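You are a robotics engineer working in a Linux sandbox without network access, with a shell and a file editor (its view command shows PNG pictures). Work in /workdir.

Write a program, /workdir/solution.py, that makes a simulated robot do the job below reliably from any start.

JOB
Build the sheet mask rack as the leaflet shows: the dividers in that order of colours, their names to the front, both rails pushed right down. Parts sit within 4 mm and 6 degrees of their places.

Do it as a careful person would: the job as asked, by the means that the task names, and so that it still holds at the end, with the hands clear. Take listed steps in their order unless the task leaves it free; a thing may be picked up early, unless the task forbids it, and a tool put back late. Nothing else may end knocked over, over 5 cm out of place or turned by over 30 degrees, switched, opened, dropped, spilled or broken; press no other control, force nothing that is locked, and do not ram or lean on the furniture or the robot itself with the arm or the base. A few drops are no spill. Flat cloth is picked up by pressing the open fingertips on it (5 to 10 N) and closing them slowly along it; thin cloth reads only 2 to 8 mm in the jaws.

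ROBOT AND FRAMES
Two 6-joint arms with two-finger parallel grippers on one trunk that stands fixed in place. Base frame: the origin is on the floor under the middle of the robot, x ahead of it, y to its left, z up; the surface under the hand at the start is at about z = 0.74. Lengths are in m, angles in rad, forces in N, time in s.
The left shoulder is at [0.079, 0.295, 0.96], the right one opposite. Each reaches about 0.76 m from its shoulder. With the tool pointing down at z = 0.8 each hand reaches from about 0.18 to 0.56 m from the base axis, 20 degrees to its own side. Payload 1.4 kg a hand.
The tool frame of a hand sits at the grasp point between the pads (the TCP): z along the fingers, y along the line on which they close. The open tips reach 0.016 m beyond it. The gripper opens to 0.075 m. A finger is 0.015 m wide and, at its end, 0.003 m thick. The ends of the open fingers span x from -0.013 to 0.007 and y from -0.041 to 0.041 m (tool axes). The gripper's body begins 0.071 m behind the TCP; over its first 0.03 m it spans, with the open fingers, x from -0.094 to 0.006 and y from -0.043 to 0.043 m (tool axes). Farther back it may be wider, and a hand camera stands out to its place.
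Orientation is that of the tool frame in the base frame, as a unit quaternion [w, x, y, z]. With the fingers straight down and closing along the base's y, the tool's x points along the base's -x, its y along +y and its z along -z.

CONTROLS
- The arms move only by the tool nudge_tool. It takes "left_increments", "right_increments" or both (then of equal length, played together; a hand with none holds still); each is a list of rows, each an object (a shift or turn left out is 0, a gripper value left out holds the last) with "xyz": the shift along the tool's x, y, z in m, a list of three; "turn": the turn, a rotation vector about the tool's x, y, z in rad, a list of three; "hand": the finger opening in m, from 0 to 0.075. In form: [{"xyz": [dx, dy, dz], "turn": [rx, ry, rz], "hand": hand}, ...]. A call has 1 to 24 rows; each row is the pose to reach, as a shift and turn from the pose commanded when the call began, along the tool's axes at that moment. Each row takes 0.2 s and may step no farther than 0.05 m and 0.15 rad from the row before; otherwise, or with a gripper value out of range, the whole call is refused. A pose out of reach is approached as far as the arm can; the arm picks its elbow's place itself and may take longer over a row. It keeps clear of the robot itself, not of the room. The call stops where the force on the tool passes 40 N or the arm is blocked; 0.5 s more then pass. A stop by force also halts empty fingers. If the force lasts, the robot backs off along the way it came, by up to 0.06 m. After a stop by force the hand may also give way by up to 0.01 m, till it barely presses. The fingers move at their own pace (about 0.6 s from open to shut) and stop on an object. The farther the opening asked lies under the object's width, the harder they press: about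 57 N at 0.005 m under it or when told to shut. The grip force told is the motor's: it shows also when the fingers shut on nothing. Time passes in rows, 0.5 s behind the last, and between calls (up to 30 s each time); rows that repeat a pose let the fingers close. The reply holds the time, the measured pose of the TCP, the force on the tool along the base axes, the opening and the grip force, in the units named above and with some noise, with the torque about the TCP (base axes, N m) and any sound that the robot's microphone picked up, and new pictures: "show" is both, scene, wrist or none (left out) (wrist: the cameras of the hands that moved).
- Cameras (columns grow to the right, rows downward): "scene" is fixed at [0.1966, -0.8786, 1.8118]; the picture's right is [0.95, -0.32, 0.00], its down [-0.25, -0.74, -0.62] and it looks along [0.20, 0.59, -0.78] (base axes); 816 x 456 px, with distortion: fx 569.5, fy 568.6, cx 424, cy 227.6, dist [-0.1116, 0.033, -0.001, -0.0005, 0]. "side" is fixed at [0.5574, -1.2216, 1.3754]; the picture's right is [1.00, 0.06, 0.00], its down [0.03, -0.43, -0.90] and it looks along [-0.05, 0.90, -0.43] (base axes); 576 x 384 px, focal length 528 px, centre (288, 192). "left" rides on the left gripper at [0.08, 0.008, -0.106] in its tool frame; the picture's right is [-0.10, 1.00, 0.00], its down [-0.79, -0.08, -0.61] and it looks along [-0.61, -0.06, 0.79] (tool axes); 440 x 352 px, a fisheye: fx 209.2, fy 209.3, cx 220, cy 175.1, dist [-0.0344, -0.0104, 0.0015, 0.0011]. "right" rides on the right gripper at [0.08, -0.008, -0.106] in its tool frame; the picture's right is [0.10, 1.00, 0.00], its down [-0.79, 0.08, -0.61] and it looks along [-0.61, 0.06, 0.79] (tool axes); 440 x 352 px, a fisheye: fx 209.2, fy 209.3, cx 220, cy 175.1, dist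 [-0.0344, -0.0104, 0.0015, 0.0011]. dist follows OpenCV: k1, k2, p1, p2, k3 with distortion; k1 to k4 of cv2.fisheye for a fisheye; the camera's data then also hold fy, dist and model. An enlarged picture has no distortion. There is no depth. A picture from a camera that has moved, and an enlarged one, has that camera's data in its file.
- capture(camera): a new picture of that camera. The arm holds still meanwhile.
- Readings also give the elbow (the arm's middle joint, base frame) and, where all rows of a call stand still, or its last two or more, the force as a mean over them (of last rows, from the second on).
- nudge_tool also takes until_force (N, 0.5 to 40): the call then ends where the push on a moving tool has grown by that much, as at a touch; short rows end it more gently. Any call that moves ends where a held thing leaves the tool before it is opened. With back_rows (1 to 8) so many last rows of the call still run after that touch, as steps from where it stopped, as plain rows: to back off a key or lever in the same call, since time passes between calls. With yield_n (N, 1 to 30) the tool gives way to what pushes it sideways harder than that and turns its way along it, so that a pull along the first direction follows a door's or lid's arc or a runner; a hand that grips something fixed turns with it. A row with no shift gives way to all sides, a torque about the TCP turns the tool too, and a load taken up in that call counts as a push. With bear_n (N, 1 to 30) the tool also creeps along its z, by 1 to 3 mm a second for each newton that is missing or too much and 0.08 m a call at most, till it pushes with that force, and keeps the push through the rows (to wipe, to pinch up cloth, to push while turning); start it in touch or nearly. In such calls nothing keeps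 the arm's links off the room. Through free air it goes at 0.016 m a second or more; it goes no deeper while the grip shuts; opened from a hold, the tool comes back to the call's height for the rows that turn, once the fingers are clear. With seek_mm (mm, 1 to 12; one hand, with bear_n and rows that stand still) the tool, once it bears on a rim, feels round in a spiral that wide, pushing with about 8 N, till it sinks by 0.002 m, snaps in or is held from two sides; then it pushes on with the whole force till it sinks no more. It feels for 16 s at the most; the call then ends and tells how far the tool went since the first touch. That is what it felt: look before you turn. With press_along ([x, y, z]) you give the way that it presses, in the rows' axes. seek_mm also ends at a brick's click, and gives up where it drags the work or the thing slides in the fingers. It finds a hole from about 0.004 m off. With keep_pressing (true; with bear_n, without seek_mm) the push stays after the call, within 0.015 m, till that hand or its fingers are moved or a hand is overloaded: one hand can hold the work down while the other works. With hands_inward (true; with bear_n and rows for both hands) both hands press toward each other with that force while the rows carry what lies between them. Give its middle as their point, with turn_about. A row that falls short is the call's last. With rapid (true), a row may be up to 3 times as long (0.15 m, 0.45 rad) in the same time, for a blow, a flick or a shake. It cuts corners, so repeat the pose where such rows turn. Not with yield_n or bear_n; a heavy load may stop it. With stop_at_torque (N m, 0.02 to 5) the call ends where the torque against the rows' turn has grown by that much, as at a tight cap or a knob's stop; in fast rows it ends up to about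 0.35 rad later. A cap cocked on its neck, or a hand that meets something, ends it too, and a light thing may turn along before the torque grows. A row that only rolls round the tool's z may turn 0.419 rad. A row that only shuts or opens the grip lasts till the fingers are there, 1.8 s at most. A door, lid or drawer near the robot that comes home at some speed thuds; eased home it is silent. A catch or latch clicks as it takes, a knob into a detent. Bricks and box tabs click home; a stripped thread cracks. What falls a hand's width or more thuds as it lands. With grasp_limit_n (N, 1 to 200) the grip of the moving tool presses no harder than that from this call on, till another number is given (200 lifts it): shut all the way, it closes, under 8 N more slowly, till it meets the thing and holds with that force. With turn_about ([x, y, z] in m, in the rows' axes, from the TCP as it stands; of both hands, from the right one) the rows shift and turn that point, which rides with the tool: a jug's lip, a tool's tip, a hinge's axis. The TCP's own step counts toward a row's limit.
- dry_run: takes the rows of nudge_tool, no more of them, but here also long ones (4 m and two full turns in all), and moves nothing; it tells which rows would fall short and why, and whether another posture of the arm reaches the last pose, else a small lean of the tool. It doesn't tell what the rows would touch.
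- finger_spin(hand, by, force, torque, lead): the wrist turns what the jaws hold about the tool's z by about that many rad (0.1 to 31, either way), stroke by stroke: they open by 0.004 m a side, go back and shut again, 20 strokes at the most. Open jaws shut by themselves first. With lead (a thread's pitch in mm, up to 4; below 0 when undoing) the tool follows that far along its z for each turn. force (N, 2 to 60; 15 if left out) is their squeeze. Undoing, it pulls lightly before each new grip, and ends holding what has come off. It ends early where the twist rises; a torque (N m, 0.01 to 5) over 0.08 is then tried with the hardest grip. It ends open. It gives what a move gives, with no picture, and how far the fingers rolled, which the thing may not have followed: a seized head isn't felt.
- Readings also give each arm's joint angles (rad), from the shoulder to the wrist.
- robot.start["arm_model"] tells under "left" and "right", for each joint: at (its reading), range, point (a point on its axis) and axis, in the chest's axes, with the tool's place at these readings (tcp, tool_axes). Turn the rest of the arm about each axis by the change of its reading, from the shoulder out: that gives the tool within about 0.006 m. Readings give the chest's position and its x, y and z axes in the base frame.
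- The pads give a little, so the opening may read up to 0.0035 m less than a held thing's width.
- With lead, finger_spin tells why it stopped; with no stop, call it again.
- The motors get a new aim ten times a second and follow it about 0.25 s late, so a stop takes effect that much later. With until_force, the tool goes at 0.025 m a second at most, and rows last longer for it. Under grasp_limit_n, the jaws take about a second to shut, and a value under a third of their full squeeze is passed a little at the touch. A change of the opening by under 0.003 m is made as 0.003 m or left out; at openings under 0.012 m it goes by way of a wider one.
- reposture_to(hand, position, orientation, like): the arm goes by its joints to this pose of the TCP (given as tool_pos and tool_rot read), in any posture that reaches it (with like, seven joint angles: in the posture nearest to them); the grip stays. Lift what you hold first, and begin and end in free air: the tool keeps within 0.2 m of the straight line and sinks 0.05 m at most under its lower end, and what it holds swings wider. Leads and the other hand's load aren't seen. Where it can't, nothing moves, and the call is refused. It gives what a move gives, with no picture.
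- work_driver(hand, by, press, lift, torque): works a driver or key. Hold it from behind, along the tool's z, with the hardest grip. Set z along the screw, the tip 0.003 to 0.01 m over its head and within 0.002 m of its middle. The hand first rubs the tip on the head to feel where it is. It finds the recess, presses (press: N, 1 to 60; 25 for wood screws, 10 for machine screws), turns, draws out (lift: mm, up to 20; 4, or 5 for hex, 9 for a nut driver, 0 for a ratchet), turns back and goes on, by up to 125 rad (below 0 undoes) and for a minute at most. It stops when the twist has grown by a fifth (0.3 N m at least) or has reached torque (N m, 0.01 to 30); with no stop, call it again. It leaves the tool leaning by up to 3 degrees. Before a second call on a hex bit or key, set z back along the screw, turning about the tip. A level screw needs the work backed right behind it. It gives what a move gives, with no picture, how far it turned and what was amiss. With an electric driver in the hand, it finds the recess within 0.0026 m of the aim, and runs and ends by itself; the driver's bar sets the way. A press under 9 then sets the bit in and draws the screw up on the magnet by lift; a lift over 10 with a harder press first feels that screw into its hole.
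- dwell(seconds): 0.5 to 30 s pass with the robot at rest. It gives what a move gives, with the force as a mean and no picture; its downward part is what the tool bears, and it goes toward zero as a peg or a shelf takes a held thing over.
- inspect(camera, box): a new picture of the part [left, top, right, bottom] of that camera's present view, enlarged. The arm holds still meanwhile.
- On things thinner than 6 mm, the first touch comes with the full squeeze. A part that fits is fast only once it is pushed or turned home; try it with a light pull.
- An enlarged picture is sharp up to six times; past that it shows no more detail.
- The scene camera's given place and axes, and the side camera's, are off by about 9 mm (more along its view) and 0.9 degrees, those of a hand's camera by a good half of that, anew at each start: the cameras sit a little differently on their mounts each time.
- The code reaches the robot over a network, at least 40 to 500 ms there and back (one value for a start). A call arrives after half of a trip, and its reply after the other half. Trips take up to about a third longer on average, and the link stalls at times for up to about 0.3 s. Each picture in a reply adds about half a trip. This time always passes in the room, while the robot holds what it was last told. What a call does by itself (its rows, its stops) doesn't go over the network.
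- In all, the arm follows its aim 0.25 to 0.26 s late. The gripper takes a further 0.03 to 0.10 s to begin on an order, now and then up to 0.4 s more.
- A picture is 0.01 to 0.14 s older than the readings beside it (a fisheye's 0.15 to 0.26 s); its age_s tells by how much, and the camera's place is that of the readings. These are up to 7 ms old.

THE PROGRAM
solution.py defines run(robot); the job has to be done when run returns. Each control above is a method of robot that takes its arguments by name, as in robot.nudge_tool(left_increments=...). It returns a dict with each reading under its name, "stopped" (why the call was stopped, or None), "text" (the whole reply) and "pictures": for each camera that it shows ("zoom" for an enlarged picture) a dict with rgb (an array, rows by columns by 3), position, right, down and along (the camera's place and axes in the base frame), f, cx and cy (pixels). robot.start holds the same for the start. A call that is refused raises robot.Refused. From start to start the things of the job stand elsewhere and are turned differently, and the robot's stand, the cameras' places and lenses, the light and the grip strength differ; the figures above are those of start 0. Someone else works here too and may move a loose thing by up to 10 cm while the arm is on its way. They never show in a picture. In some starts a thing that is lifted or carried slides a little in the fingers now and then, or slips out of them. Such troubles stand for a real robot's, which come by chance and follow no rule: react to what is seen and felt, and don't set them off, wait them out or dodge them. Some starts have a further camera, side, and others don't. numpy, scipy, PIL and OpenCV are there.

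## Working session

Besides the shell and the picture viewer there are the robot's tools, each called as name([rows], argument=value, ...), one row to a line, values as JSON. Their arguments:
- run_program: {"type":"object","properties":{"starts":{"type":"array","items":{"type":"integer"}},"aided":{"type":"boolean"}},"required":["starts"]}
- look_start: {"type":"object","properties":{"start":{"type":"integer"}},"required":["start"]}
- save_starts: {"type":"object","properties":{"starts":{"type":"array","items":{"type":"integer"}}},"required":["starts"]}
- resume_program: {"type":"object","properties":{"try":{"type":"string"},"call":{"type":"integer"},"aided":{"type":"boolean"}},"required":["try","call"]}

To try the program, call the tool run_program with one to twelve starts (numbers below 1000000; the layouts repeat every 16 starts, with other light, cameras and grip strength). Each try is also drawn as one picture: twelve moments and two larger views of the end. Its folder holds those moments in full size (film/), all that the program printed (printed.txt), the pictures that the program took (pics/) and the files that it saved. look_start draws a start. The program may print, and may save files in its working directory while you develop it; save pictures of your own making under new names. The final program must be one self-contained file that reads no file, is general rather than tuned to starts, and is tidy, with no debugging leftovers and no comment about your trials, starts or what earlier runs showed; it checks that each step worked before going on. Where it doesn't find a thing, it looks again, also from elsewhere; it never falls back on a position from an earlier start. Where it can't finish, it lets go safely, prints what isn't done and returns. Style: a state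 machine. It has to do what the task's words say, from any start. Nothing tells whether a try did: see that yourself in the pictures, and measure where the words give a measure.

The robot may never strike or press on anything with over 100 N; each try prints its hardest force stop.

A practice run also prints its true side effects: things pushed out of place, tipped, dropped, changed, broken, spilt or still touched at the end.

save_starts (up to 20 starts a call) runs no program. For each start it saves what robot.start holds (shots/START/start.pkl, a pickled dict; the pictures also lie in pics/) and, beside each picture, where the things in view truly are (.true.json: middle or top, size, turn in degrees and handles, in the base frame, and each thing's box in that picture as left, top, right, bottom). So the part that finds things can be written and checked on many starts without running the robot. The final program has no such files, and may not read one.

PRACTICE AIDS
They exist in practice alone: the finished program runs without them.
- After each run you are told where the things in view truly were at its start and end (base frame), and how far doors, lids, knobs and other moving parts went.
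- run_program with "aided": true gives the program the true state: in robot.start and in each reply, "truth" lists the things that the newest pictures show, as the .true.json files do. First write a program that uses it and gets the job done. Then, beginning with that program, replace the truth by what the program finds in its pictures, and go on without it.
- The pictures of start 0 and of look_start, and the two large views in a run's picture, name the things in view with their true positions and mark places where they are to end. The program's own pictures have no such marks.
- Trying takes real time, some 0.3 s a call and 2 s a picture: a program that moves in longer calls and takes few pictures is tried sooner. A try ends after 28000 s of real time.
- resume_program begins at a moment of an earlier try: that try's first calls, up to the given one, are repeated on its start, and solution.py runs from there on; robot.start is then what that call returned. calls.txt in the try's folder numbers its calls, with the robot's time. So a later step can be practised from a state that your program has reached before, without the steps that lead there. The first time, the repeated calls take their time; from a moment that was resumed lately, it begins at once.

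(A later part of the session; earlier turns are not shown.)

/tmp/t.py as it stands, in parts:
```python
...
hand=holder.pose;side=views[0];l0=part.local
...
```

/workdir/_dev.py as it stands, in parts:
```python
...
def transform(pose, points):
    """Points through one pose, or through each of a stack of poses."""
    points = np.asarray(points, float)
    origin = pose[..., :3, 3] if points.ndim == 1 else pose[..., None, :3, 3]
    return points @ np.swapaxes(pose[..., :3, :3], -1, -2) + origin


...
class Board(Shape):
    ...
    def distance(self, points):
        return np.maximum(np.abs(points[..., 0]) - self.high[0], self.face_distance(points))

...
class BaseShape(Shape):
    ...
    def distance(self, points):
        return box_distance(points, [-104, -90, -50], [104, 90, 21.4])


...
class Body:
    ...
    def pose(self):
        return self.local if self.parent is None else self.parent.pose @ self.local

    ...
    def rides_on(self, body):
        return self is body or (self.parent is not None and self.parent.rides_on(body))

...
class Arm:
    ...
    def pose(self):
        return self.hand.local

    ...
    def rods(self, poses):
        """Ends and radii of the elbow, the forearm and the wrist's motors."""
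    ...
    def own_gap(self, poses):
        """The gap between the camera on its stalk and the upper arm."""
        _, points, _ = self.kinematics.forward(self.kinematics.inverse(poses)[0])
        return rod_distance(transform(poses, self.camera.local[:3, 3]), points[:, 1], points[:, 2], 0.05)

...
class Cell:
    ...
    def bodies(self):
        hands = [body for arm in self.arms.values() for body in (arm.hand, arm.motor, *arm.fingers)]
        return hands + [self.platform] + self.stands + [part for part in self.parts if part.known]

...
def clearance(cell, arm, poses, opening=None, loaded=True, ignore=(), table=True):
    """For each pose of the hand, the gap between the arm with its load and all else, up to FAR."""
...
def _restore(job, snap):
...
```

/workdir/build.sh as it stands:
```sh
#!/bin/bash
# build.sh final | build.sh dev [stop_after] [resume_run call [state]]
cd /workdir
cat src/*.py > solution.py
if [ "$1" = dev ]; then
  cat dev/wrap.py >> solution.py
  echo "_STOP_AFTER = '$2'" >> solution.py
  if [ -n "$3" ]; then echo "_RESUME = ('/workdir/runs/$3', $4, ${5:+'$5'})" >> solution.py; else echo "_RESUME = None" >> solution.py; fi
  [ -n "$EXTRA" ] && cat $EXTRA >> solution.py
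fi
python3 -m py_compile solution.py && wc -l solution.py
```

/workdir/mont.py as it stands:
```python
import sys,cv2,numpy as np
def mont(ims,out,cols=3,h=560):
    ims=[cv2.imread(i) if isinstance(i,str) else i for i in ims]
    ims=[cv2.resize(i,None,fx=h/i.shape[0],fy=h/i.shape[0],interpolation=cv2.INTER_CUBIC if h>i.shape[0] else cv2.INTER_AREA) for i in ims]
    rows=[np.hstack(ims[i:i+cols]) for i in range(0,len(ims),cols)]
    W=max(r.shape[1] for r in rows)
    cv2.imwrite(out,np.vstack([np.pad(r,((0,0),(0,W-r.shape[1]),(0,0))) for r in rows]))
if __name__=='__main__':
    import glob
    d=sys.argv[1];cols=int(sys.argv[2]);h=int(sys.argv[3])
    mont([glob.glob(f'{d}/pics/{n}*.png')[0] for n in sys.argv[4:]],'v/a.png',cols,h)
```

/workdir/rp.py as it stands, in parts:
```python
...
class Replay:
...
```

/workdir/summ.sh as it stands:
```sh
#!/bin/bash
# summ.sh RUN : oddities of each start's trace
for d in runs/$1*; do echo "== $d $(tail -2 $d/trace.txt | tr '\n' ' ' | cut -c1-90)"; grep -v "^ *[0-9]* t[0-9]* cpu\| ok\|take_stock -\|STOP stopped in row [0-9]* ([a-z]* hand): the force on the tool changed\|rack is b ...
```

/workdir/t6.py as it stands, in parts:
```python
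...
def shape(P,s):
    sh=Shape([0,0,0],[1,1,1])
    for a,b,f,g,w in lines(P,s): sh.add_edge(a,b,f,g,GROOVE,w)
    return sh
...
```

```bash
cd /workdir; cat runs/037_start99/trace.txt | cut -c1-170 | head -120
```

```text
149 t295 cpu1 CARRY back plate right y+77 z35 h-1 l+0
149 t295 cpu6 HAND_OVER back plate right y+77 z35 h-1 l+0
      154 look_at_load ok Rhand 6.9/3.8 load 1.2/1.7 (152 0.95)
      159 look_at_load ok Rhand 5.2/0.3 load 0.5/0.2 (58 0.94)
      161 look_at_load ok Rhand 2.2/0.9 load 0.1/0.3 (57 0.94)
165 t340 cpu9 CARRY back plate left y+29 z85 h+1 l+15
165 t340 cpu9 HAND_OVER back plate left y+29 z85 h+1 l+15
      171 look_at_load ok Lhand 2.1/2.2 load 0.4/1.7 (54 0.94)
      173 look_at_load ok Lhand 2.2/0.7 load 0.3/0.8 (56 0.94)
      175 look_at_load ok Lhand 6.5/2.3 load 0.6/2.3 (32 0.66)
180 t373 cpu12 CARRY back plate right y-30 z55 h+1 l-60
180 t373 cpu12 APPROACH back plate right y-30 z55 h+1 l-60
183 t384 cpu14 ALIGN back plate right y-30 z55 h+1 l-60
      185 look ok base 0.6/1.2 Rhand 1.5/2.9 Lhand 5.3/2.3 load 7.0/5.8 [l 262 0.98] (101 0.96) [r 285 0.97] (56 0.95) off [-28.2   -5.36  72.16  -7.34   1.18   2.56]
align: the right arm was stopped: it leans on something
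186 t388 cpu15 RECOVER back plate right y-32 z58 h+1 l-66
191 t405 cpu16 SURVEY back plate right y-32 z58 h+1 l-66
      195 look ok base 2.9/0.8 Lhand 2.4/0.4 load 0.0/0.0 [l 628 0.95] (0 0.00) off [-158.7  -253.62  179.11  -51.2   -50.92   77.93]
      197 look ok Ltray 1.0/0.2 Lhand 0.7/0.2 load 0.0/0.0 [l 432 0.98] (0 0.00)
      198 take_stock - Lhand 0.9/0.1 load 0.0/0.0 [l 378 0.97] (0 0.00)
199 t422 cpu18 CARRY back plate right y-32 z58 h+1 l-66
199 t422 cpu18 APPROACH back plate right y-32 z58 h+1 l-66
203 t437 cpu20 ALIGN back plate right y-32 z58 h+1 l-66
      205 look ok base 3.6/1.1 Rhand 1.4/0.7 Lhand 2.5/1.4 load 0.2/0.2 [l 403 0.98] (88 0.94) [r 260 0.98] (56 0.95) off [-22.31  -1.7   77.06  -0.43   0.94   0.95]
align: the right arm was stopped: it leans on something
206 t441 cpu21 RECOVER back plate right y-32 z58 h+1 l-66
211 t458 cpu22 SURVEY back plate right y-32 z58 h+1 l-66
      214 look ok base 2.8/1.0 Lhand 2.8/0.6 load 0.0/0.0 [l 617 0.95] (0 0.00) off [-157.79 -253.49  181.52  -51.48  -51.21   78.38]
      216 look ok Ltray 0.2/0.2 Lhand 0.5/0.2 load 0.0/0.0 [l 434 0.98] (0 0.00)
      217 take_stock - Lhand 0.9/0.1 load 0.0/0.0 [l 387 0.97] (0 0.00)
218 t474 cpu23 CARRY back plate right y-32 z58 h+1 l-66
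218 t474 cpu23 APPROACH back plate right y-32 z58 h+1 l-66
222 t488 cpu25 ALIGN back plate right y-32 z58 h+1 l-66
      224 look ok base 1.9/1.1 Rhand 0.9/0.1 Lhand 2.5/1.4 load 0.3/0.2 [l 305 0.98] (68 0.96) [r 261 0.96] (56 0.95) off [-23.58  -0.11  75.58   0.27   0.33   0.81]
      228 look ok base 0.9/0.4 Rhand 0.2/0.5 Lhand 2.8/0.4 load 1.0/0.6 [l 268 0.97] (82 0.96) [r 328 0.98] (56 0.96) off [-0.26  5.38 24.4   4.14  0.04  0.48]
228 t493 cpu26 CARRY back plate right y-32 z57 h+1 l-66
228 t493 cpu27 HAND_OVER back plate right y-32 z57 h+1 l-66
      236 look_at_load ok Rhand 5.2/2.4 load 1.1/1.1 (124 0.96)
      240 look_at_load ok Rhand 3.5/0.3 load 0.5/0.2 (63 0.91)
      242 look_at_load ok Rhand 0.5/0.3 load 0.1/0.5 (60 0.94)
246 t537 cpu29 CARRY back plate left y+30 z96 h+1 l+30
246 t537 cpu30 HAND_OVER back plate left y+30 z96 h+1 l+30
      253 look_at_load ok Lhand 7.3/0.7 load 1.3/1.2 (146 0.91)
      256 look_at_load ok Lhand 4.6/1.7 load 0.7/0.7 (77 0.96)
      258 look_at_load ok Lhand 0.5/0.1 load 0.0/0.1 (42 0.92)
262 t572 cpu32 CARRY back plate right y-30 z85 h+1 l-60
262 t572 cpu33 APPROACH back plate right y-30 z85 h+1 l-60
265 t586 cpu35 ALIGN back plate right y-30 z85 h+1 l-60
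      267 look ok base 1.3/0.3 Rhand 1.8/0.6 Lhand 3.6/0.8 load 2.4/0.6 [l 285 0.97] (89 0.97) [r 250 0.96] (47 0.93) off [-24.57  -4.66  79.32  -0.54  -0.15  -0.26]
      271 look ok base 1.8/0.6 Rhand 0.6/0.6 Lhand 2.6/0.7 load 0.8/0.3 [l 244 0.96] (89 0.96) [r 333 0.98] (47 0.94) off [-1.    4.42 24.49  3.89  0.58  0.32]
      275 look ok base 0.4/0.1 Rhand 0.7/0.2 Lhand 0.6/0.1 load 0.1/0.0 [l 245 0.95] (88 0.97) [r 336 0.95] (47 0.94) off [ 0.44  2.09 25.22  4.04 -0.07  0.18]
275 t595 cpu37 INSERT back plate right y-29 z82 h+1 l-59
      278 look ok base 1.0/0.2 Rhand 0.9/0.3 Lhand 2.1/0.3 load 0.3/0.3 [l 223 0.94] (58 0.95) [r 389 0.97] (47 0.94) off [-0.36 -0.02  1.44  0.91 -0.1  -0.01]
      281 look ok base 0.4/0.2 Rhand 0.7/0.1 Lhand 0.7/0.1 load 0.3/0.2 [l 225 0.94] (58 0.95) [r 392 0.97] (47 0.95) off [0.06 0.22 0.95 0.45 0.48 0.18]
281 t604 cpu39 RELEASE back plate right y-29 z82 h+1 l-60
285 t611 cpu39 VERIFY back plate right 
      288 look ok base 0.3/0.1 Rhand 1.8/0.3 Lhand 0.5/0.1 [l 301 0.95] [r 539 0.96] off [-0.25 -0.68  0.02  0.    3.89  0.13]
288 t612 cpu39 NEXT_PART back plate right 
288 t612 cpu39 PLAN olive divider right 
288 t612 cpu41 PICK olive divider left y+30 z56 h-1 l-45
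      292 look ok Ltray 0.3/0.2 Lhand 1.1/1.3 [l 417 0.93]
      294 look ok Ltray 1.6/0.1 Lhand 2.3/0.2 [l 407 0.94]
      296 look ok Ltray 0.9/0.0 Lhand 1.9/0.8 [l 379 0.96]
300 t638 cpu44 CARRY olive divider left y+30 z55 h-1 l-45
300 t638 cpu44 HAND_OVER olive divider left y+30 z55 h-1 l-45
      305 look_at_load ok Lhand 2.4/1.8 load 0.4/0.9 (67 0.94)
      307 look_at_load ok Lhand 3.8/0.4 load 0.6/0.5 (57 0.94)
      309 look_at_load ok Lhand 1.0/0.1 load 0.2/0.0 (50 0.96)
314 t668 cpu47 CARRY olive divider right y-45 z76 h+1 l-45
314 t668 cpu48 APPROACH olive divider right y-45 z76 h+1 l-45
316 t678 cpu49 ALIGN olive divider right y-45 z76 h+1 l-45
      318 look ok base 0.7/0.5 Rhand 1.7/0.5 Lhand 2.5/0.8 load 1.1/0.6 [l 335 0.95] (90 0.96) [r 413 0.98] (42 0.88) off [-25.67  -4.5   74.89  -0.51   0.09  -0.71]
      322 look ok base 1.5/0.0 Rhand 0.9/0.4 Lhand 1.7/0.2 load 0.5/0.1 [l 370 0.98] (92 0.96) [r 492 0.95] (42 0.83) off [-0.28  4.14 23.54  3.94  0.39  0.1 ]
322 t684 cpu51 INSERT olive divider right y-44 z78 h+1 l-45
      325 look ok base 1.3/0.1 Rhand 1.3/0.3 Lhand 1.7/0.2 load 1.5/0.5 [l 377 0.98] (69 0.93) [r 505 0.96] (41 0.83) off [-0.11  0.28  0.27  0.9   0.08 -0.2 ]
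325 t689 cpu53 RELEASE olive divider right y-44 z79 h+1 l-44
328 t695 cpu53 VERIFY olive divider right 
      331 look ok base 0.2/0.1 Rhand 1.9/0.3 Lhand 0.4/0.1 [l 473 0.98] [r 549 0.96] off [-0.22 -0.56  0.01  0.01  4.15  0.15]
```

```bash
cd /workdir; cat > t55.py <<'E'
from rp import *
import _dev
R=Replay('037');job=R.job;cell=job.cell
for n in (186,206):
    name,kw,r=R.log['calls'][n];print(n,len(kw['right_increments']),r['stopped'],'|',r['text'][:900],'\n')
snap=[s for s in R.log['snaps'] if s[0]==206 and s[1]=='recover'][0];_dev._restore(job,snap[3])
a=cell.arms['right'];print(a.pose,clearance(cell,a,[a.pose]),a.own_gap(a.pose[None]))
for (p,q,r) in a.rods(a.pose[None]): print(p,q,r)
for b in cell.bodies():
    if not b.rides_on(a.hand):
        print(b.name,[round(float(b.distance(np.linspace(p[0],q[0],8)).min()-r)*1e3) for p,q,r in a.rods(a.pose[None])], round(float(b.distance(transform(a.pose,a.hand.shape.surface)).min())*1e3))
E
python3 t55.py
```

```text
186 9 None | t: 387.7
left_tool_pos: [0.4123, -0.0403, 0.9496]
left_tool_rot: [0.342, -0.018, 0.888, -0.309]
left_force: [0.0, -0.4, 0.7]
left_mean force: [0.06, -0.21, 0.6]
left_wrist_torque: [0.0, -0.01, 0.0]
left_grip_width: 0.0176
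left_finger_force: 0.1
left_joint angles: [0.703, 0.232, 0.0, 1.998, -0.045, 1.562, 0.749]
left_elbow: [0.122, 0.248, 1.2171]
right_tool_pos: [0.5064, -0.1321, 0.8222]
right_tool_rot: [-0.391, 0.576, 0.586, 0.415]
right_force: [-0.8, 1.7, -1.0]
right_mean force: [-0.5, 0.37, 0.21]
right_wrist_torque: [-0.06, 0.01, 0.0]
right_grip_width: 0.0032
right_finger_force: 55.5
right_joint angles: [-0.007, 1.093, 0.0, 1.45, 0.565, 0.358, 1.569]
right_elbow: [0.3141, -0.3019, 1.0821]
right joints allow a turn about the tool's z of: [0.349, -3.665]
the right wrist leant on something, up to 4 N
chest position: [0.0001, 0.0, 0.9601]
chest axes: [[1.0, 0.0, 0.0], [0.0, 1.0, 0.0], [0.0 

206 9 None | t: 440.6
left_tool_pos: [0.29, -0.0369, 0.9743]
left_tool_rot: [0.458, 0.518, 0.705, 0.159]
left_force: [0.9, -0.2, -0.9]
left_mean force: [0.0, -0.7, -0.12]
left_wrist_torque: [0.02, 0.0, 0.0]
left_grip_width: 0.0748
left_finger_force: 0.0
left_joint angles: [1.288, 0.154, 0.0, 1.988, 0.279, 2.358, -0.291]
left_elbow: [0.077, 0.242, 1.221]
right_tool_pos: [0.5059, -0.1313, 0.824]
right_tool_rot: [-0.39, 0.575, 0.583, 0.421]
right_force: [-1.3, 0.5, 0.2]
right_mean force: [-1.5, 0.46, -0.02]
right_wrist_torque: [-0.04, 0.01, 0.0]
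right_grip_width: 0.0032
right_finger_force: 54.8
right_joint angles: [-0.005, 1.079, 0.0, 1.48, 0.515, 0.349, 1.597]
right_elbow: [0.3131, -0.3011, 1.0852]
right joints allow a turn about the tool's z of: [0.349, -3.84]
the right wrist leant on something, up to 5 N
chest position: [0.0001, 0.0, 0.9601]
chest axes: [[1.0, 0.0, 0.0], [0.0, 1.0, 0.0], [0.0, 0.0, 1 

[[ 0.01  1.    0.    0.5 ]
 [ 0.34 -0.01  0.94 -0.13]
 [ 0.94 -0.01 -0.34  0.83]
 [ 0.    0.    0.    1.  ]] [0.] [0.2]
[[ 0.31 -0.3   1.08]] [[ 0.22 -0.3   1.03]] 0.07
[[ 0.33 -0.3   1.11]] [[ 0.5  -0.3   0.92]] 0.045
[[ 0.5  -0.32  0.92]] [[ 0.5  -0.29  0.92]] 0.038
[[ 0.5  -0.3   0.84]] [[ 0.57 -0.31  0.84]] 0.038
left hand [114, 177, 297, 332] 261
left wrist motor [174, 254, 383, 416] 351
left finger [111, 129, 184, 228] 168
left finger [111, 129, 184, 228] 168
platform [114, 239, 293, 286] 282
base [238, 147, 146, 101] 33
right tray [216, 118, 123, 52] 25
left tray [434, 406, 399, 392] 323
olive divider [412, 440, 436, 427] 358
cucumber divider [150, 44, 45, -7] 5
blueberry divider [420, 448, 444, 425] 358
pomegranate divider [162, 70, 98, 92] 84
honey divider [417, 445, 441, 429] 358
aloe divider [137, 46, 44, 31] 45
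left rail [371, 399, 396, 411] 334
right rail [198, 132, 143, 142] 140
```

```bash
cd /workdir; grep -l "leans on" runs/*/trace.txt | tr '\n' ' '; echo; ls runs | cut -c1-3 | uniq -c | tr '\n' ' '; ./build.sh dev
```

```text
runs/037_start99/trace.txt 
      1 002       1 003       1 004       1 005       8 006       6 007       1 008       1 009       1 010       1 011       1 012       3 013       1 014       1 015       4 016       2 017       6 018       1 019       6 020       1 021       1 022       6 023      12 024       8 025       1 026       1 027       1 028      12 029       1 030       1 031      12 032       1 033       1 034       1 035       1 036       1 037 2525 solution.py
```

run_program(starts=[100,101,102,103,104,105,106,107,108,109,110,111], aided=true)

```text
start 100: the program ran to its end; ended at 1362 s after 581 calls; force stops 0; side effects: none; picture: runs/038_start100/film.png
truly, at the start (base frame, m): grooved base middle [0.464, -0.17, 0.751], turned -96.0 degrees; back plate middle [0.586, -0.406, 0.811], turned -86.0 degrees; olive divider middle [0.516, 0.159, 0.801], turned -88.0 degrees; cucumber divider middle [0.535, -0.409, 0.801], turned -86.0 degrees; blueberry divider middle [0.471, 0.157, 0.801], turned -88.0 degrees; pomegranate divider middle [0.448, -0.415, 0.795], turned -86.0 degrees; honey divider middle [0.564, 0.16, 0.795], turned -88.0 degrees; aloe divider middle [0.493, -0.412, 0.795], turned -86.0 degrees; notched rail middle [0.367, 0.154, 0.755], turned 2.0 degrees; notched rail middle [0.386, -0.42, 0.755], turned 4.0 degrees; left file tray middle [0.459, 0.157, 0.75], turned -88.0 degrees; right file tray middle [0.478, -0.413, 0.75], turned -86.0 degrees
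truly, at the end (base frame, m): grooved base middle [0.464, -0.17, 0.751], turned -96.0 degrees; back plate middle [0.548, -0.179, 0.814], turned -96.0 degrees; olive divider middle [0.52, -0.176, 0.804], turned -96.0 degrees; cucumber divider middle [0.492, -0.173, 0.804], turned -96.0 degrees; blueberry divider middle [0.464, -0.17, 0.804], turned -96.0 degrees; pomegranate divider middle [0.436, -0.167, 0.798], turned -96.0 degrees; honey divider middle [0.408, -0.164, 0.798], turned -96.0 degrees; aloe divider middle [0.38, -0.161, 0.798], turned -96.0 degrees; notched rail middle [0.471, -0.104, 0.809], turned -96.0 degrees; notched rail middle [0.457, -0.236, 0.809], turned 84.0 degrees; right file tray middle [0.454, -0.418, 0.75], turned -86.0 degrees; left file tray middle [0.463, 0.155, 0.75], turned -88.0 degrees
truly, parts that move: pink gift box right lid wing turns from 90 (shut) to 0 (open) degrees: 0 at the start, 0 to 0 on the way, 0 at the end; pink gift box right back ear turns from 90 (shut) to 0 (open) degrees: 0 at the start, 0 to 0 on the way, 0 at the end; pink gift box right front ear turns from 90 (shut) to 0 (open) degrees: -0 at the start, -0 to -0 on the way, -0 at the end
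pick: the left arm was stopped: stopped in row 3 (left hand): the force on the tool changed by as much as was asked; the commanded
The rack is built.

start 101: the program ran to its end; ended at 1040 s after 473 calls; force stops 0; side effects: none; picture: runs/038_start101/film.png
truly, at the start (base frame, m): grooved base middle [0.436, -0.168, 0.751], turned -89.0 degrees; back plate middle [0.496, -0.439, 0.811], turned -93.0 degrees; olive divider middle [0.427, 0.213, 0.801], turned -95.0 degrees; cucumber divider middle [0.446, -0.437, 0.801], turned -93.0 degrees; blueberry divider middle [0.383, 0.217, 0.801], turned -95.0 degrees; pomegranate divider middle [0.358, -0.433, 0.795], turned -93.0 degrees; honey divider middle [0.475, 0.209, 0.795], turned -95.0 degrees; aloe divider middle [0.403, -0.435, 0.795], turned -93.0 degrees; notched rail middle [0.278, 0.226, 0.755], turned -5.0 degrees; notched rail middle [0.296, -0.43, 0.755], turned -3.0 degrees; left file tray middle [0.37, 0.218, 0.75], turned -95.0 degrees; right file tray middle [0.388, -0.434, 0.75], turned -93.0 degrees
truly, at the end (base frame, m): grooved base middle [0.436, -0.168, 0.751], turned -90.0 degrees; back plate middle [0.519, -0.168, 0.814], turned -90.0 degrees; olive divider middle [0.491, -0.168, 0.804], turned -90.0 degrees; cucumber divider middle [0.463, -0.168, 0.804], turned -90.0 degrees; blueberry divider middle [0.435, -0.168, 0.804], turned -90.0 degrees; pomegranate divider middle [0.407, -0.168, 0.798], turned -90.0 degrees; honey divider middle [0.379, -0.169, 0.798], turned -90.0 degrees; aloe divider middle [0.352, -0.169, 0.798], turned -90.0 degrees; notched rail middle [0.435, -0.102, 0.809], turned 90.0 degrees; notched rail middle [0.436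, -0.235, 0.809], turned 91.0 degrees; right file tray middle [0.388, -0.434, 0.75], turned -93.0 degrees; left file tray middle [0.37, 0.218, 0.75], turned -95.0 degrees
      7 locate FAIL Rtray 47.5/3.5 [r 104 0.94]
      37 locate FAIL Ltray 77.4/6.1 [l 122 0.98]
The rack is built.

start 102: the program ran to its end; ended at 1236 s after 644 calls; force stops 0; side effects: none; picture: runs/038_start102/film.png
truly, at the start (base frame, m): grooved base middle [0.499, -0.116, 0.751], turned -89.0 degrees; back plate middle [0.582, -0.396, 0.811], turned -100.0 degrees; olive divider middle [0.534, 0.156, 0.801], turned -101.0 degrees; cucumber divider middle [0.532, -0.387, 0.801], turned -100.0 degrees; blueberry divider middle [0.49, 0.165, 0.801], turned -101.0 degrees; pomegranate divider middle [0.446, -0.372, 0.795], turned -100.0 degrees; honey divider middle [0.58, 0.147, 0.795], turned -101.0 degrees; aloe divider middle [0.49, -0.38, 0.795], turned -100.0 degrees; notched rail middle [0.387, 0.185, 0.755], turned -11.0 degrees; notched rail middle [0.384, -0.362, 0.755], turned -10.0 degrees; left file tray middle [0.477, 0.167, 0.75], turned -101.0 degrees; right file tray middle [0.475, -0.377, 0.75], turned -100.0 degrees
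truly, at the end (base frame, m): grooved base middle [0.483, -0.116, 0.751], turned -88.0 degrees; back plate middle [0.571, -0.114, 0.814], turned -88.0 degrees; olive divider middle [0.533, 0.157, 0.795], turned -101.0 degrees; cucumber divider middle [0.474, -0.375, 0.801], turned -99.0 degrees; blueberry divider middle [0.487, 0.165, 0.801], turned -101.0 degrees; pomegranate divider middle [0.387, -0.361, 0.795], turned -99.0 degrees; honey divider middle [0.583, 0.146, 0.795], turned -101.0 degrees; aloe divider middle [0.431, -0.369, 0.795], turned -99.0 degrees; notched rail middle [0.387, 0.185, 0.755], turned -11.0 degrees; notched rail middle [0.33, -0.352, 0.755], turned -9.0 degrees; left file tray middle [0.477, 0.167, 0.75], turned -101.0 degrees; right file tray middle [0.42, -0.367, 0.75], turned -99.0 degrees; rack leaflet middle [0.801, 0.003, 0.873], turned -86.0 degrees
truly, parts that move: pink gift box right back ear turns from 90 (shut) to 0 (open) degrees: 0 at the start, 0 to 0 on the way, 0 at the end; pink gift box right lid wing turns from 90 (shut) to 0 (open) degrees: 0 at the start, 0 to 0 on the way, 0 at the end; pink gift box right front ear turns from 90 (shut) to 0 (open) degrees: -0 at the start, -0 to -0 on the way, -0 at the end; pink gift box right side turns from 90 (shut) to 0 (open) degrees: 0 at the start, 0 to 0 on the way, 0 at the end
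      581 find_loose FAIL at [ 476.86 -376.41  744.  ] up [0. 0. 1.] [r 35 0.42]
      592 find_loose FAIL at [565.73 154.97 744.  ] up [0. 0. 1.] [l 94 0.32]
      602 find_loose FAIL at [ 541.33 -112.7   744.  ] up [0. 0. 1.] [r 88 0.19]
pick: the fingers missed the olive divider
      643 look FAIL [r 60 0.20]
      644 look FAIL [r 60 0.21]
pick: the olive divider is not where it was
dev: gave up

start 103: the program ran to its end; ended at 1929 s after 808 calls; force stops 0; side effects: file rail0 on the floor; picture: runs/038_start103/film.png
truly, at the start (base frame, m): grooved base middle [0.493, -0.158, 0.751], turned -91.0 degrees; back plate middle [0.589, -0.417, 0.811], turned -75.0 degrees; olive divider middle [0.522, 0.094, 0.801], turned -99.0 degrees; cucumber divider middle [0.54, -0.429, 0.801], turned -75.0 degrees; blueberry divider middle [0.478, 0.101, 0.801], turned -99.0 degrees; pomegranate divider middle [0.455, -0.451, 0.795], turned -75.0 degrees; honey divider middle [0.569, 0.087, 0.795], turned -99.0 degrees; aloe divider middle [0.498, -0.44, 0.795], turned -75.0 degrees; notched rail middle [0.374, 0.116, 0.755], turned -9.0 degrees; notched rail middle [0.395, -0.467, 0.755], turned 15.0 degrees; left file tray middle [0.465, 0.103, 0.75], turned -99.0 degrees; right file tray middle [0.484, -0.444, 0.75], turned -75.0 degrees
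truly, at the end (base frame, m): grooved base middle [0.48, -0.158, 0.751], turned -91.0 degrees; back plate middle [0.568, -0.159, 0.814], turned -91.0 degrees; olive divider middle [0.539, -0.158, 0.804], turned -91.0 degrees; cucumber divider middle [0.511, -0.158, 0.804], turned -91.0 degrees; blueberry divider middle [0.483, -0.158, 0.804], turned -91.0 degrees; pomegranate divider middle [0.455, -0.157, 0.798], turned -91.0 degrees; honey divider middle [0.427, -0.157, 0.798], turned -91.0 degrees; aloe divider middle [0.399, -0.157, 0.798], turned -91.0 degrees; notched rail middle [-0.218, 0.192, 0.034], turned -67.0 degrees; notched rail middle [0.484, -0.092, 0.81], turned 89.0 degrees; right file tray middle [0.484, -0.444, 0.75], turned -75.0 degrees; left file tray middle [0.442, 0.1, 0.75], turned -99.0 degrees
      721 find_loose FAIL at [ 518.78 -502.56  797.26] up [-0.06 -0.04  1.  ] [r 80 0.14]
      741 find_loose FAIL at [431.57  39.83 797.26] up [-0.06 -0.04  1.  ] [l 70 0.15]
      751 find_loose FAIL at [ 488.73 -219.78  797.26] up [-0.06 -0.04  1.  ] [r 48 0.36]
retrieve: neither hand can get at the fallen right rail
retrieve: neither hand can get at the fallen right rail
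retrieve: neither hand can get at the fallen right rail
retrieve: neither hand can get at the fallen right rail
dev: gave up

start 104: the program ran to its end; ended at 1064 s after 514 calls; force stops 0; side effects: none; picture: runs/038_start104/film.png
truly, at the start (base frame, m): grooved base middle [0.504, -0.107, 0.751], turned -90.0 degrees; back plate middle [0.564, -0.347, 0.811], turned -94.0 degrees; olive divider middle [0.525, 0.227, 0.801], turned -78.0 degrees; cucumber divider middle [0.514, -0.344, 0.801], turned -94.0 degrees; blueberry divider middle [0.481, 0.218, 0.801], turned -78.0 degrees; pomegranate divider middle [0.426, -0.338, 0.795], turned -94.0 degrees; honey divider middle [0.571, 0.236, 0.795], turned -78.0 degrees; aloe divider middle [0.471, -0.341, 0.795], turned -94.0 degrees; notched rail middle [0.378, 0.196, 0.755], turned 12.0 degrees; notched rail middle [0.365, -0.333, 0.755], turned -4.0 degrees; left file tray middle [0.468, 0.215, 0.75], turned -78.0 degrees; right file tray middle [0.456, -0.34, 0.75], turned -94.0 degrees
truly, at the end (base frame, m): grooved base middle [0.504, -0.108, 0.751], turned -90.0 degrees; back plate middle [0.588, -0.108, 0.814], turned -90.0 degrees; olive divider middle [0.56, -0.108, 0.804], turned -90.0 degrees; cucumber divider middle [0.532, -0.108, 0.804], turned -90.0 degrees; blueberry divider middle [0.504, -0.108, 0.804], turned -90.0 degrees; pomegranate divider middle [0.476, -0.108, 0.798], turned -90.0 degrees; honey divider middle [0.447, -0.108, 0.798], turned -90.0 degrees; aloe divider middle [0.42, -0.107, 0.798], turned -90.0 degrees; notched rail middle [0.504, -0.041, 0.809], turned 90.0 degrees; notched rail middle [0.504, -0.174, 0.809], turned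 90.0 degrees; right file tray middle [0.424, -0.335, 0.75], turned -93.0 degrees; left file tray middle [0.468, 0.215, 0.75], turned -78.0 degrees
pick: the right arm does not reach the back plate this way
The rack is built.

start 105: the program ran to its end; ended at 1075 s after 504 calls; force stops 0; side effects: none; picture: runs/038_start105/film.png
truly, at the start (base frame, m): grooved base middle [0.464, -0.137, 0.751], turned -87.0 degrees; back plate middle [0.577, -0.409, 0.811], turned -90.0 degrees; olive divider middle [0.535, 0.17, 0.801], turned -83.0 degrees; cucumber divider middle [0.527, -0.409, 0.801], turned -90.0 degrees; blueberry divider middle [0.49, 0.164, 0.801], turned -83.0 degrees; pomegranate divider middle [0.439, -0.409, 0.795], turned -90.0 degrees; honey divider middle [0.582, 0.176, 0.795], turned -83.0 degrees; aloe divider middle [0.484, -0.409, 0.795], turned -90.0 degrees; notched rail middle [0.386, 0.15, 0.755], turned 7.0 degrees; notched rail middle [0.377, -0.408, 0.755], turned 0.0 degrees; left file tray middle [0.478, 0.162, 0.75], turned -83.0 degrees; right file tray middle [0.469, -0.409, 0.75], turned -90.0 degrees
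truly, at the end (base frame, m): grooved base middle [0.464, -0.138, 0.751], turned -87.0 degrees; back plate middle [0.548, -0.133, 0.814], turned -87.0 degrees; olive divider middle [0.52, -0.135, 0.804], turned -87.0 degrees; cucumber divider middle [0.492, -0.136, 0.804], turned -87.0 degrees; blueberry divider middle [0.464, -0.138, 0.804], turned -87.0 degrees; pomegranate divider middle [0.436, -0.139, 0.798], turned -87.0 degrees; honey divider middle [0.408, -0.14, 0.798], turned -87.0 degrees; aloe divider middle [0.38, -0.142, 0.798], turned -88.0 degrees; notched rail middle [0.461, -0.071, 0.809], turned 93.0 degrees; notched rail middle [0.467, -0.204, 0.809], turned 93.0 degrees; right file tray middle [0.443, -0.408, 0.75], turned -90.0 degrees; left file tray middle [0.478, 0.162, 0.75], turned -83.0 degrees
The rack is built.

start 106: the program ran to its end; ended at 1141 s after 523 calls; force stops 0; side effects: none; picture: runs/038_start106/film.png
truly, at the start (base frame, m): grooved base middle [0.431, -0.175, 0.751], turned -93.0 degrees; back plate middle [0.537, -0.47, 0.811], turned -100.0 degrees; olive divider middle [0.474, 0.194, 0.801], turned -83.0 degrees; cucumber divider middle [0.487, -0.461, 0.801], turned -100.0 degrees; blueberry divider middle [0.429, 0.189, 0.801], turned -83.0 degrees; pomegranate divider middle [0.401, -0.446, 0.795], turned -100.0 degrees; honey divider middle [0.521, 0.2, 0.795], turned -83.0 degrees; aloe divider middle [0.445, -0.454, 0.795], turned -100.0 degrees; notched rail middle [0.325, 0.176, 0.755], turned 7.0 degrees; notched rail middle [0.34, -0.435, 0.755], turned -10.0 degrees; right file tray middle [0.43, -0.451, 0.75], turned -100.0 degrees; left file tray middle [0.416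, 0.187, 0.75], turned -83.0 degrees
truly, at the end (base frame, m): grooved base middle [0.431, -0.175, 0.751], turned -93.0 degrees; back plate middle [0.515, -0.179, 0.814], turned -93.0 degrees; olive divider middle [0.487, -0.178, 0.804], turned -93.0 degrees; cucumber divider middle [0.459, -0.176, 0.804], turned -93.0 degrees; blueberry divider middle [0.431, -0.175, 0.804], turned -93.0 degrees; pomegranate divider middle [0.403, -0.174, 0.798], turned -93.0 degrees; honey divider middle [0.375, -0.172, 0.798], turned -93.0 degrees; aloe divider middle [0.347, -0.171, 0.798], turned -93.0 degrees; notched rail middle [0.434, -0.108, 0.809], turned 87.0 degrees; notched rail middle [0.428, -0.242, 0.809], turned -93.0 degrees; right file tray middle [0.431, -0.451, 0.75], turned -100.0 degrees; left file tray middle [0.418, 0.188, 0.75], turned -83.0 degrees
   call 415 STOP stopped in row 5 (right hand): the held thing left the tool; the commanded pose   
pick: the right rail has slipped out
The rack is built.

start 107: the program ran to its end; ended at 975 s after 452 calls; force stops 0; side effects: none; picture: runs/038_start107/film.png
truly, at the start (base frame, m): grooved base middle [0.435, -0.164, 0.751], turned -92.0 degrees; back plate middle [0.539, -0.393, 0.811], turned -86.0 degrees; olive divider middle [0.476, 0.178, 0.801], turned -80.0 degrees; cucumber divider middle [0.488, -0.396, 0.801], turned -86.0 degrees; blueberry divider middle [0.432, 0.17, 0.801], turned -80.0 degrees; pomegranate divider middle [0.401, -0.402, 0.795], turned -86.0 degrees; honey divider middle [0.523, 0.186, 0.795], turned -80.0 degrees; aloe divider middle [0.446, -0.399, 0.795], turned -86.0 degrees; notched rail middle [0.329, 0.152, 0.755], turned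 10.0 degrees; notched rail middle [0.339, -0.406, 0.755], turned 4.0 degrees; left file tray middle [0.419, 0.168, 0.75], turned -80.0 degrees; right file tray middle [0.431, -0.4, 0.75], turned -86.0 degrees
truly, at the end (base frame, m): grooved base middle [0.435, -0.164, 0.751], turned -92.0 degrees; back plate middle [0.519, -0.167, 0.814], turned -92.0 degrees; olive divider middle [0.491, -0.166, 0.804], turned -92.0 degrees; cucumber divider middle [0.463, -0.165, 0.804], turned -92.0 degrees; blueberry divider middle [0.435, -0.163, 0.804], turned -92.0 degrees; pomegranate divider middle [0.407, -0.162, 0.798], turned -92.0 degrees; honey divider middle [0.379, -0.161, 0.798], turned -92.0 degrees; aloe divider middle [0.351, -0.16, 0.798], turned -92.0 degrees; notched rail middle [0.438, -0.097, 0.809], turned 88.0 degrees; notched rail middle [0.433, -0.23, 0.809], turned 88.0 degrees; right file tray middle [0.431, -0.4, 0.75], turned -86.0 degrees; left file tray middle [0.423, 0.168, 0.75], turned -80.0 degrees
The rack is built.

start 108: the program ran to its end; ended at 1690 s after 711 calls; force stops 0; side effects: file rail0 is still touched; picture: runs/038_start108/film.png
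truly, at the start (base frame, m): grooved base middle [0.483, -0.173, 0.751], turned -82.0 degrees; back plate middle [0.587, -0.437, 0.811], turned -88.0 degrees; olive divider middle [0.51, 0.11, 0.801], turned -87.0 degrees; cucumber divider middle [0.536, -0.438, 0.801], turned -88.0 degrees; blueberry divider middle [0.465, 0.108, 0.801], turned -87.0 degrees; pomegranate divider middle [0.449, -0.441, 0.795], turned -88.0 degrees; honey divider middle [0.557, 0.112, 0.795], turned -87.0 degrees; aloe divider middle [0.494, -0.44, 0.795], turned -88.0 degrees; notched rail middle [0.361, 0.103, 0.755], turned 3.0 degrees; notched rail middle [0.387, -0.444, 0.755], turned 2.0 degrees; left file tray middle [0.453, 0.107, 0.75], turned -87.0 degrees; right file tray middle [0.479, -0.44, 0.75], turned -88.0 degrees
truly, at the end (base frame, m): grooved base middle [0.457, -0.177, 0.751], turned -82.0 degrees; back plate middle [0.537, -0.165, 0.814], turned -82.0 degrees; olive divider middle [0.513, -0.169, 0.804], turned -82.0 degrees; cucumber divider middle [0.485, -0.173, 0.804], turned -82.0 degrees; blueberry divider middle [0.457, -0.177, 0.804], turned -82.0 degrees; pomegranate divider middle [0.429, -0.181, 0.798], turned -82.0 degrees; honey divider middle [0.402, -0.185, 0.798], turned -82.0 degrees; aloe divider middle [0.374, -0.189, 0.798], turned -82.0 degrees; notched rail middle [0.444, -0.108, 0.83], turned -81.0 degrees; notched rail middle [0.387, -0.444, 0.755], turned 2.0 degrees; left file tray middle [0.452, 0.107, 0.75], turned -87.0 degrees; right file tray middle [0.479, -0.44, 0.75], turned -88.0 degrees; rack leaflet middle [0.787, -0.197, 0.873], turned -84.0 degrees
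pick: the left arm was stopped: stopped in row 4 (left hand): the force on the tool changed by as much as was asked; the commanded
insert: the left rail does not go in
align: the left rail is not seen in the hand
insert: the left rail does not go in
insert: the left rail does not go in
dev: gave up

start 109: the program ran to its end; ended at 972 s after 397 calls; force stops 0; side effects: file aloe is still touched; picture: runs/038_start109/film.png
truly, at the start (base frame, m): grooved base middle [0.344, -0.16, 0.751], turned -86.0 degrees; back plate middle [0.445, -0.418, 0.811], turned -97.0 degrees; olive divider middle [0.39, 0.177, 0.801], turned -92.0 degrees; cucumber divider middle [0.395, -0.412, 0.801], turned -97.0 degrees; blueberry divider middle [0.345, 0.179, 0.801], turned -92.0 degrees; pomegranate divider middle [0.308, -0.401, 0.795], turned -97.0 degrees; honey divider middle [0.438, 0.175, 0.795], turned -92.0 degrees; aloe divider middle [0.352, -0.407, 0.795], turned -97.0 degrees; notched rail middle [0.241, 0.183, 0.755], turned -2.0 degrees; notched rail middle [0.246, -0.394, 0.755], turned -7.0 degrees; right file tray middle [0.337, -0.405, 0.75], turned -97.0 degrees; left file tray middle [0.333, 0.179, 0.75], turned -92.0 degrees; rack leaflet middle [0.629, -0.163, 0.873], turned -97.0 degrees
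truly, at the end (base frame, m): grooved base middle [0.344, -0.161, 0.751], turned -86.0 degrees; back plate middle [0.431, -0.155, 0.814], turned -86.0 degrees; olive divider middle [0.403, -0.157, 0.804], turned -86.0 degrees; cucumber divider middle [0.375, -0.158, 0.804], turned -86.0 degrees; blueberry divider middle [0.347, -0.16, 0.804], turned -86.0 degrees; pomegranate divider middle [0.319, -0.163, 0.798], turned -86.0 degrees; honey divider middle [0.291, -0.164, 0.798], turned -86.0 degrees; aloe divider middle [0.263, -0.167, 0.798], turned -86.0 degrees; notched rail middle [0.242, 0.179, 0.755], turned -1.0 degrees; notched rail middle [0.246, -0.394, 0.755], turned -7.0 degrees; left file tray middle [0.334, 0.177, 0.75], turned -91.0 degrees; right file tray middle [0.337, -0.405, 0.75], turned -97.0 degrees; rack leaflet middle [0.629, -0.163, 0.873], turned -97.0 degrees
      7 locate FAIL Rtray 74.9/10.1 [r 96 0.76]
      38 locate FAIL Ltray 84.0/5.1 [l 94 0.95]
pick: the left arm was stopped: it leans on something
pick: the left arm was stopped: stopped in row 5 (left hand): the force on the tool changed by as much as was asked; the commanded
pick: the left arm was stopped: it leans on something
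recover: the left arm was stopped: it leans on something
pick: the left arm was stopped: it leans on something
dev: gave up

start 110: the program ran to its end; ended at 1120 s after 530 calls; force stops 0; side effects: none; picture: runs/038_start110/film.png
truly, at the start (base frame, m): grooved base middle [0.488, -0.115, 0.751], turned -97.0 degrees; back plate middle [0.584, -0.378, 0.811], turned -85.0 degrees; olive divider middle [0.534, 0.131, 0.801], turned -93.0 degrees; cucumber divider middle [0.534, -0.383, 0.801], turned -85.0 degrees; blueberry divider middle [0.489, 0.134, 0.801], turned -93.0 degrees; pomegranate divider middle [0.447, -0.391, 0.795], turned -85.0 degrees; honey divider middle [0.581, 0.129, 0.795], turned -93.0 degrees; aloe divider middle [0.491, -0.387, 0.795], turned -85.0 degrees; notched rail middle [0.384, 0.14, 0.755], turned -3.0 degrees; notched rail middle [0.385, -0.397, 0.755], turned 5.0 degrees; left file tray middle [0.476, 0.135, 0.75], turned -93.0 degrees; right file tray middle [0.476, -0.388, 0.75], turned -85.0 degrees
truly, at the end (base frame, m): grooved base middle [0.488, -0.116, 0.751], turned -97.0 degrees; back plate middle [0.572, -0.125, 0.814], turned -97.0 degrees; olive divider middle [0.544, -0.122, 0.804], turned -97.0 degrees; cucumber divider middle [0.516, -0.119, 0.804], turned -97.0 degrees; blueberry divider middle [0.488, -0.116, 0.804], turned -97.0 degrees; pomegranate divider middle [0.461, -0.112, 0.798], turned -97.0 degrees; honey divider middle [0.433, -0.109, 0.798], turned -97.0 degrees; aloe divider middle [0.405, -0.106, 0.798], turned -97.0 degrees; notched rail middle [0.496, -0.05, 0.809], turned 83.0 degrees; notched rail middle [0.481, -0.182, 0.809], turned 83.0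 degrees; right file tray middle [0.45, -0.392, 0.75], turned -85.0 degrees; left file tray middle [0.437, 0.138, 0.75], turned -93.0 degrees
The rack is built.

start 111: the program ran to its end; ended at 1728 s after 782 calls; force stops 0; side effects: none; picture: runs/038_start111/film.png
truly, at the start (base frame, m): grooved base middle [0.477, -0.165, 0.751], turned -98.0 degrees; back plate middle [0.582, -0.406, 0.811], turned -92.0 degrees; olive divider middle [0.522, 0.133, 0.801], turned -87.0 degrees; cucumber divider middle [0.531, -0.405, 0.801], turned -92.0 degrees; blueberry divider middle [0.477, 0.131, 0.801], turned -87.0 degrees; pomegranate divider middle [0.443, -0.402, 0.795], turned -92.0 degrees; honey divider middle [0.569, 0.136, 0.795], turned -87.0 degrees; aloe divider middle [0.488, -0.403, 0.795], turned -92.0 degrees; notched rail middle [0.373, 0.125, 0.755], turned 3.0 degrees; notched rail middle [0.381, -0.401, 0.755], turned -2.0 degrees; left file tray middle [0.464, 0.13, 0.75], turned -87.0 degrees; right file tray middle [0.473, -0.403, 0.75], turned -92.0 degrees
truly, at the end (base frame, m): grooved base middle [0.477, -0.166, 0.751], turned -98.0 degrees; back plate middle [0.56, -0.176, 0.814], turned -98.0 degrees; olive divider middle [0.533, -0.172, 0.804], turned -98.0 degrees; cucumber divider middle [0.505, -0.169, 0.804], turned -98.0 degrees; blueberry divider middle [0.477, -0.165, 0.804], turned -98.0 degrees; pomegranate divider middle [0.449, -0.161, 0.798], turned -98.0 degrees; honey divider middle [0.422, -0.158, 0.798], turned -98.0 degrees; aloe divider middle [0.394, -0.154, 0.798], turned -98.0 degrees; notched rail middle [0.486, -0.099, 0.81], turned 82.0 degrees; notched rail middle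 [0.469, -0.231, 0.81], turned 82.0 degrees; right file tray middle [0.437, -0.4, 0.75], turned -92.0 degrees; left file tray middle [0.464, 0.13, 0.75], turned -87.0 degrees
truly, parts that move: pink gift box right lid wing turns from 90 (shut) to 0 (open) degrees: 0 at the start, 0 to 0 on the way, 0 at the end; pink gift box right back ear turns from 90 (shut) to 0 (open) degrees: 0 at the start, 0 to 0 on the way, 0 at the end
pick: the left arm was stopped: stopped in row 3 (left hand): the force on the tool changed by as much as was asked; the commanded
   call 501 STOP stopped in row 6 (left hand): the held thing left the tool; the commanded pose i  
put_back: the left rail has slipped out
   call 608 STOP stopped in row 5 (right hand): the held thing left the tool; the commanded pose   
pick: the right rail has slipped out
   call 657 STOP stopped in row 5 (right hand): the held thing left the tool; the commanded pose   
approach: the right rail has slipped out
The rack is built.
```

```bash
cd /workdir; cp -r src src_bak_ctx12; ./summ.sh 038 12
```

```text
== runs/038_start100 580 t1354 cpu329 FINISH  right  The rack is built. 
pick: the left arm was stopped: stopped in row 3 (left hand): the force on the tool changed by as much as was asked; the commanded pose now lies on th
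 2 DRAW_NEARER back plate right {'right tray': 17}; 4 HAND_OVER; 1 PUT_BACK back plate right y-14 z118 h-1 l-30; 1 STRAIGHTEN;
== runs/038_start101 472 t1034 cpu289 FINISH  right  The rack is built. 
      7 locate FAIL Rtray 47.5/3.5 [r 104 0.94]
      37 locate FAIL Ltray 77.4/6.1 [l 122 0.98]
 3 HAND_OVER; 1 STRAIGHTEN;
== runs/038_start102 pick: the olive divider is not where it was dev: gave up 
pick: the right arm was stopped: stopped in row 4 (right hand): the force on the tool changed by as much as was asked; the commanded pose now lies on 
   call 89   (['right hand out of reach, approached as far as the arm can'], 'row 4 (row 4: joint 4 at its end (1 is at the shoulder); short by 0.009 
   call 184 STOP stopped in row 6 (left hand): the held thing left the tool; the commanded pose i  
hand_over: the olive divider has slipped out
      203 look FAIL [l 419 0.61]
      208 find_loose FAIL at [583.68 152.77 744.  ] up [0. 0. 1.] [l 89 0.20]
      210 locate FAIL Ltray 11.5/0.1 [l 370 0.25]
      221 find_loose FAIL at [527.37 160.96 744.  ] up [0. 0. 1.] [l 33 0.20]
      232 find_loose FAIL at [ 475.13 -375.7   744.  ] up [0. 0. 1.] [r 45 0.47]
      243 find_loose FAIL at [572.16 152.61 744.  ] up [0. 0. 1.] [l 7 0.20]
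      254 find_loose FAIL at [ 542.54 -113.4   744.  ] up [0. 0. 1.] [r 72 0.21]
      265 find_loose FAIL at [415.82 182.87 747.  ] up [-0.04 -0.    1.  ] [l 40 0.02]
 1 DRAW_NEARER back plate right {'right tray': 60, 'base': 17}; 1 HAND_OVER; 2 SEARCH olive divider left; 2 SEARCH olive divider right;
== runs/038_start103 retrieve: neither hand can get at the fallen right rail dev: gave up 
      86 look FAIL load 0.0/0.0 [l 245 0.29] (129 0.25) [r 463 0.24] (31 0.34) off [-192.52    0.7    77.59    0.38   -0.21   -0.28]
      88 look FAIL load 0.0/0.0 [l 245 0.28] (129 0.25) [r 463 0.24] (31 0.32) off [-192.52    0.7    77.59    0.38   -0.21   -0.28]
align: the base is not where it was
pick: the left arm was stopped: stopped in row 3 (left hand): the force on the tool changed by as much as was asked; the commanded pose now lies on th
   call 449 STOP stopped in row 20 (left hand): the held thing left the tool; the commanded pose   
hand_over: the left rail has slipped out
pick: the left arm was stopped: stopped in row 4 (left hand): the force on the tool changed by as much as was asked; the commanded pose now lies on th
pick: the fingers missed the left rail
   call 524    thud, thud
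      547 find_loose FAIL at [357.73 119.87 734.01] up [0.22 0.02 0.98] [l 4 0.00]
      567 find_loose FAIL at [357.85 119.33 734.01] up [0.22 0.02 0.98] [l 60 0.08]
pick: the right rail is not where it was
 1 DRAW_NEARER back plate right {'base': 17}; 1 DRAW_NEARER honey divider left {'left tray': 29}; 3 HAND_OVER; 1 SEARCH left rail left; 1 SEARCH right rail right;
== runs/038_start104 513 t1056 cpu335 FINISH  right  The rack is built. 
pick: the right arm does not reach the back plate this way
 2 DRAW_NEARER back plate right {'right tray': 17}; 3 HAND_OVER; 1 STRAIGHTEN;
== runs/038_start105 503 t1067 cpu294 FINISH  right  The rack is built. 
 1 DRAW_NEARER back plate right {'right tray': 29}; 2 HAND_OVER; 1 STRAIGHTEN;
== runs/038_start106 522 t1133 cpu322 FINISH  right  The rack is built. 
   call 415 STOP stopped in row 5 (right hand): the held thing left the tool; the commanded pose   
pick: the right rail has slipped out
 3 HAND_OVER; 1 PUT_BACK right rail right y+70 z30 h-1 l+0;
== runs/038_start107 451 t969 cpu292 FINISH  right  The rack is built. 
 3 HAND_OVER; 1 STRAIGHTEN;
== runs/038_start108 insert: the left rail does not go in dev: gave up 
pick: the left arm was stopped: stopped in row 4 (left hand): the force on the tool changed by as much as was asked; the commanded pose now lies on th
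insert: the left rail does not go in
align: the left rail is not seen in the hand
insert: the left rail does not go in
insert: the left rail does not go in
dev: gave up
 1 DRAW_NEARER back plate right {'base': 29}; 3 HAND_OVER;
== runs/038_start109 pick: the left arm was stopped: it leans on something dev: gave up 
      7 locate FAIL Rtray 74.9/10.1 [r 96 0.76]
      38 locate FAIL Ltray 84.0/5.1 [l 94 0.95]
pick: the left arm was stopped: it leans on something
pick: the left arm was stopped: stopped in row 5 (left hand): the force on the tool changed by as much as was asked; the commanded pose now lies on th
pick: the left arm was stopped: it leans on something
recover: the left arm was stopped: it leans on something
pick: the left arm was stopped: it leans on something
dev: gave up
 1 HAND_OVER;
== runs/038_start110 529 t1114 cpu313 FINISH  right  The rack is built. 
 1 DRAW_NEARER back plate right {'right tray': 29}; 1 DRAW_NEARER honey divider left {'left tray': 40}; 2 HAND_OVER; 2 STRAIGHTEN;
== runs/038_start111 781 t1720 cpu445 FINISH  right  The rack is built. 
      96 look FAIL load 0.0/0.0 [l 259 0.70] (132 0.33) [r 441 0.41] (28 0.79) off [-172.89  -16.92   35.03   -7.19    1.17    0.62]
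      98 look FAIL load 0.0/0.0 [l 259 0.70] (132 0.31) [r 441 0.41] (28 0.77) off [-172.89  -16.92   35.03   -7.19    1.17    0.62]
align: the base is not where it was
recover: the right arm was stopped: fell behind
pick: the left arm was stopped: stopped in row 3 (left hand): the force on the tool changed by as much as was asked; the commanded pose now lies on th
   call 501 STOP stopped in row 6 (left hand): the held thing left the tool; the commanded pose i  
put_back: the left rail has slipped out
   call 608 STOP stopped in row 5 (right hand): the held thing left the tool; the commanded pose   
pick: the right rail has slipped out
   call 657 STOP stopped in row 5 (right hand): the held thing left the tool; the commanded pose   
approach: the right rail has slipped out
 1 DRAW_NEARER back plate right {'right tray': 40}; 6 HAND_OVER; 1 PUT_BACK back plate right y-1 z121 h-1 l-28; 1 PUT_BACK left rail left y-77 z29 h+1 l-20; 1 STRAIGHTEN;
```

```bash
cd /workdir; grep -n "" runs/038_start109/trace.txt | sed -n '/PLAN left rail/,$p' | cut -d: -f2- | cut -c1-190 | head -70; grep -n "aloe" runs/038_start109/trace.txt | tail -5
```

```text
128:287 t681 cpu174 ALIGN aloe divider right y+30 z67 h-1 l-30
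133:300 t704 cpu186 INSERT aloe divider right y+31 z69 h-1 l-30
135:303 t712 cpu189 RELEASE aloe divider right y+31 z68 h-1 l-30
136:306 t721 cpu189 VERIFY aloe divider right 
138:309 t723 cpu192 NEXT_PART aloe divider right 
```

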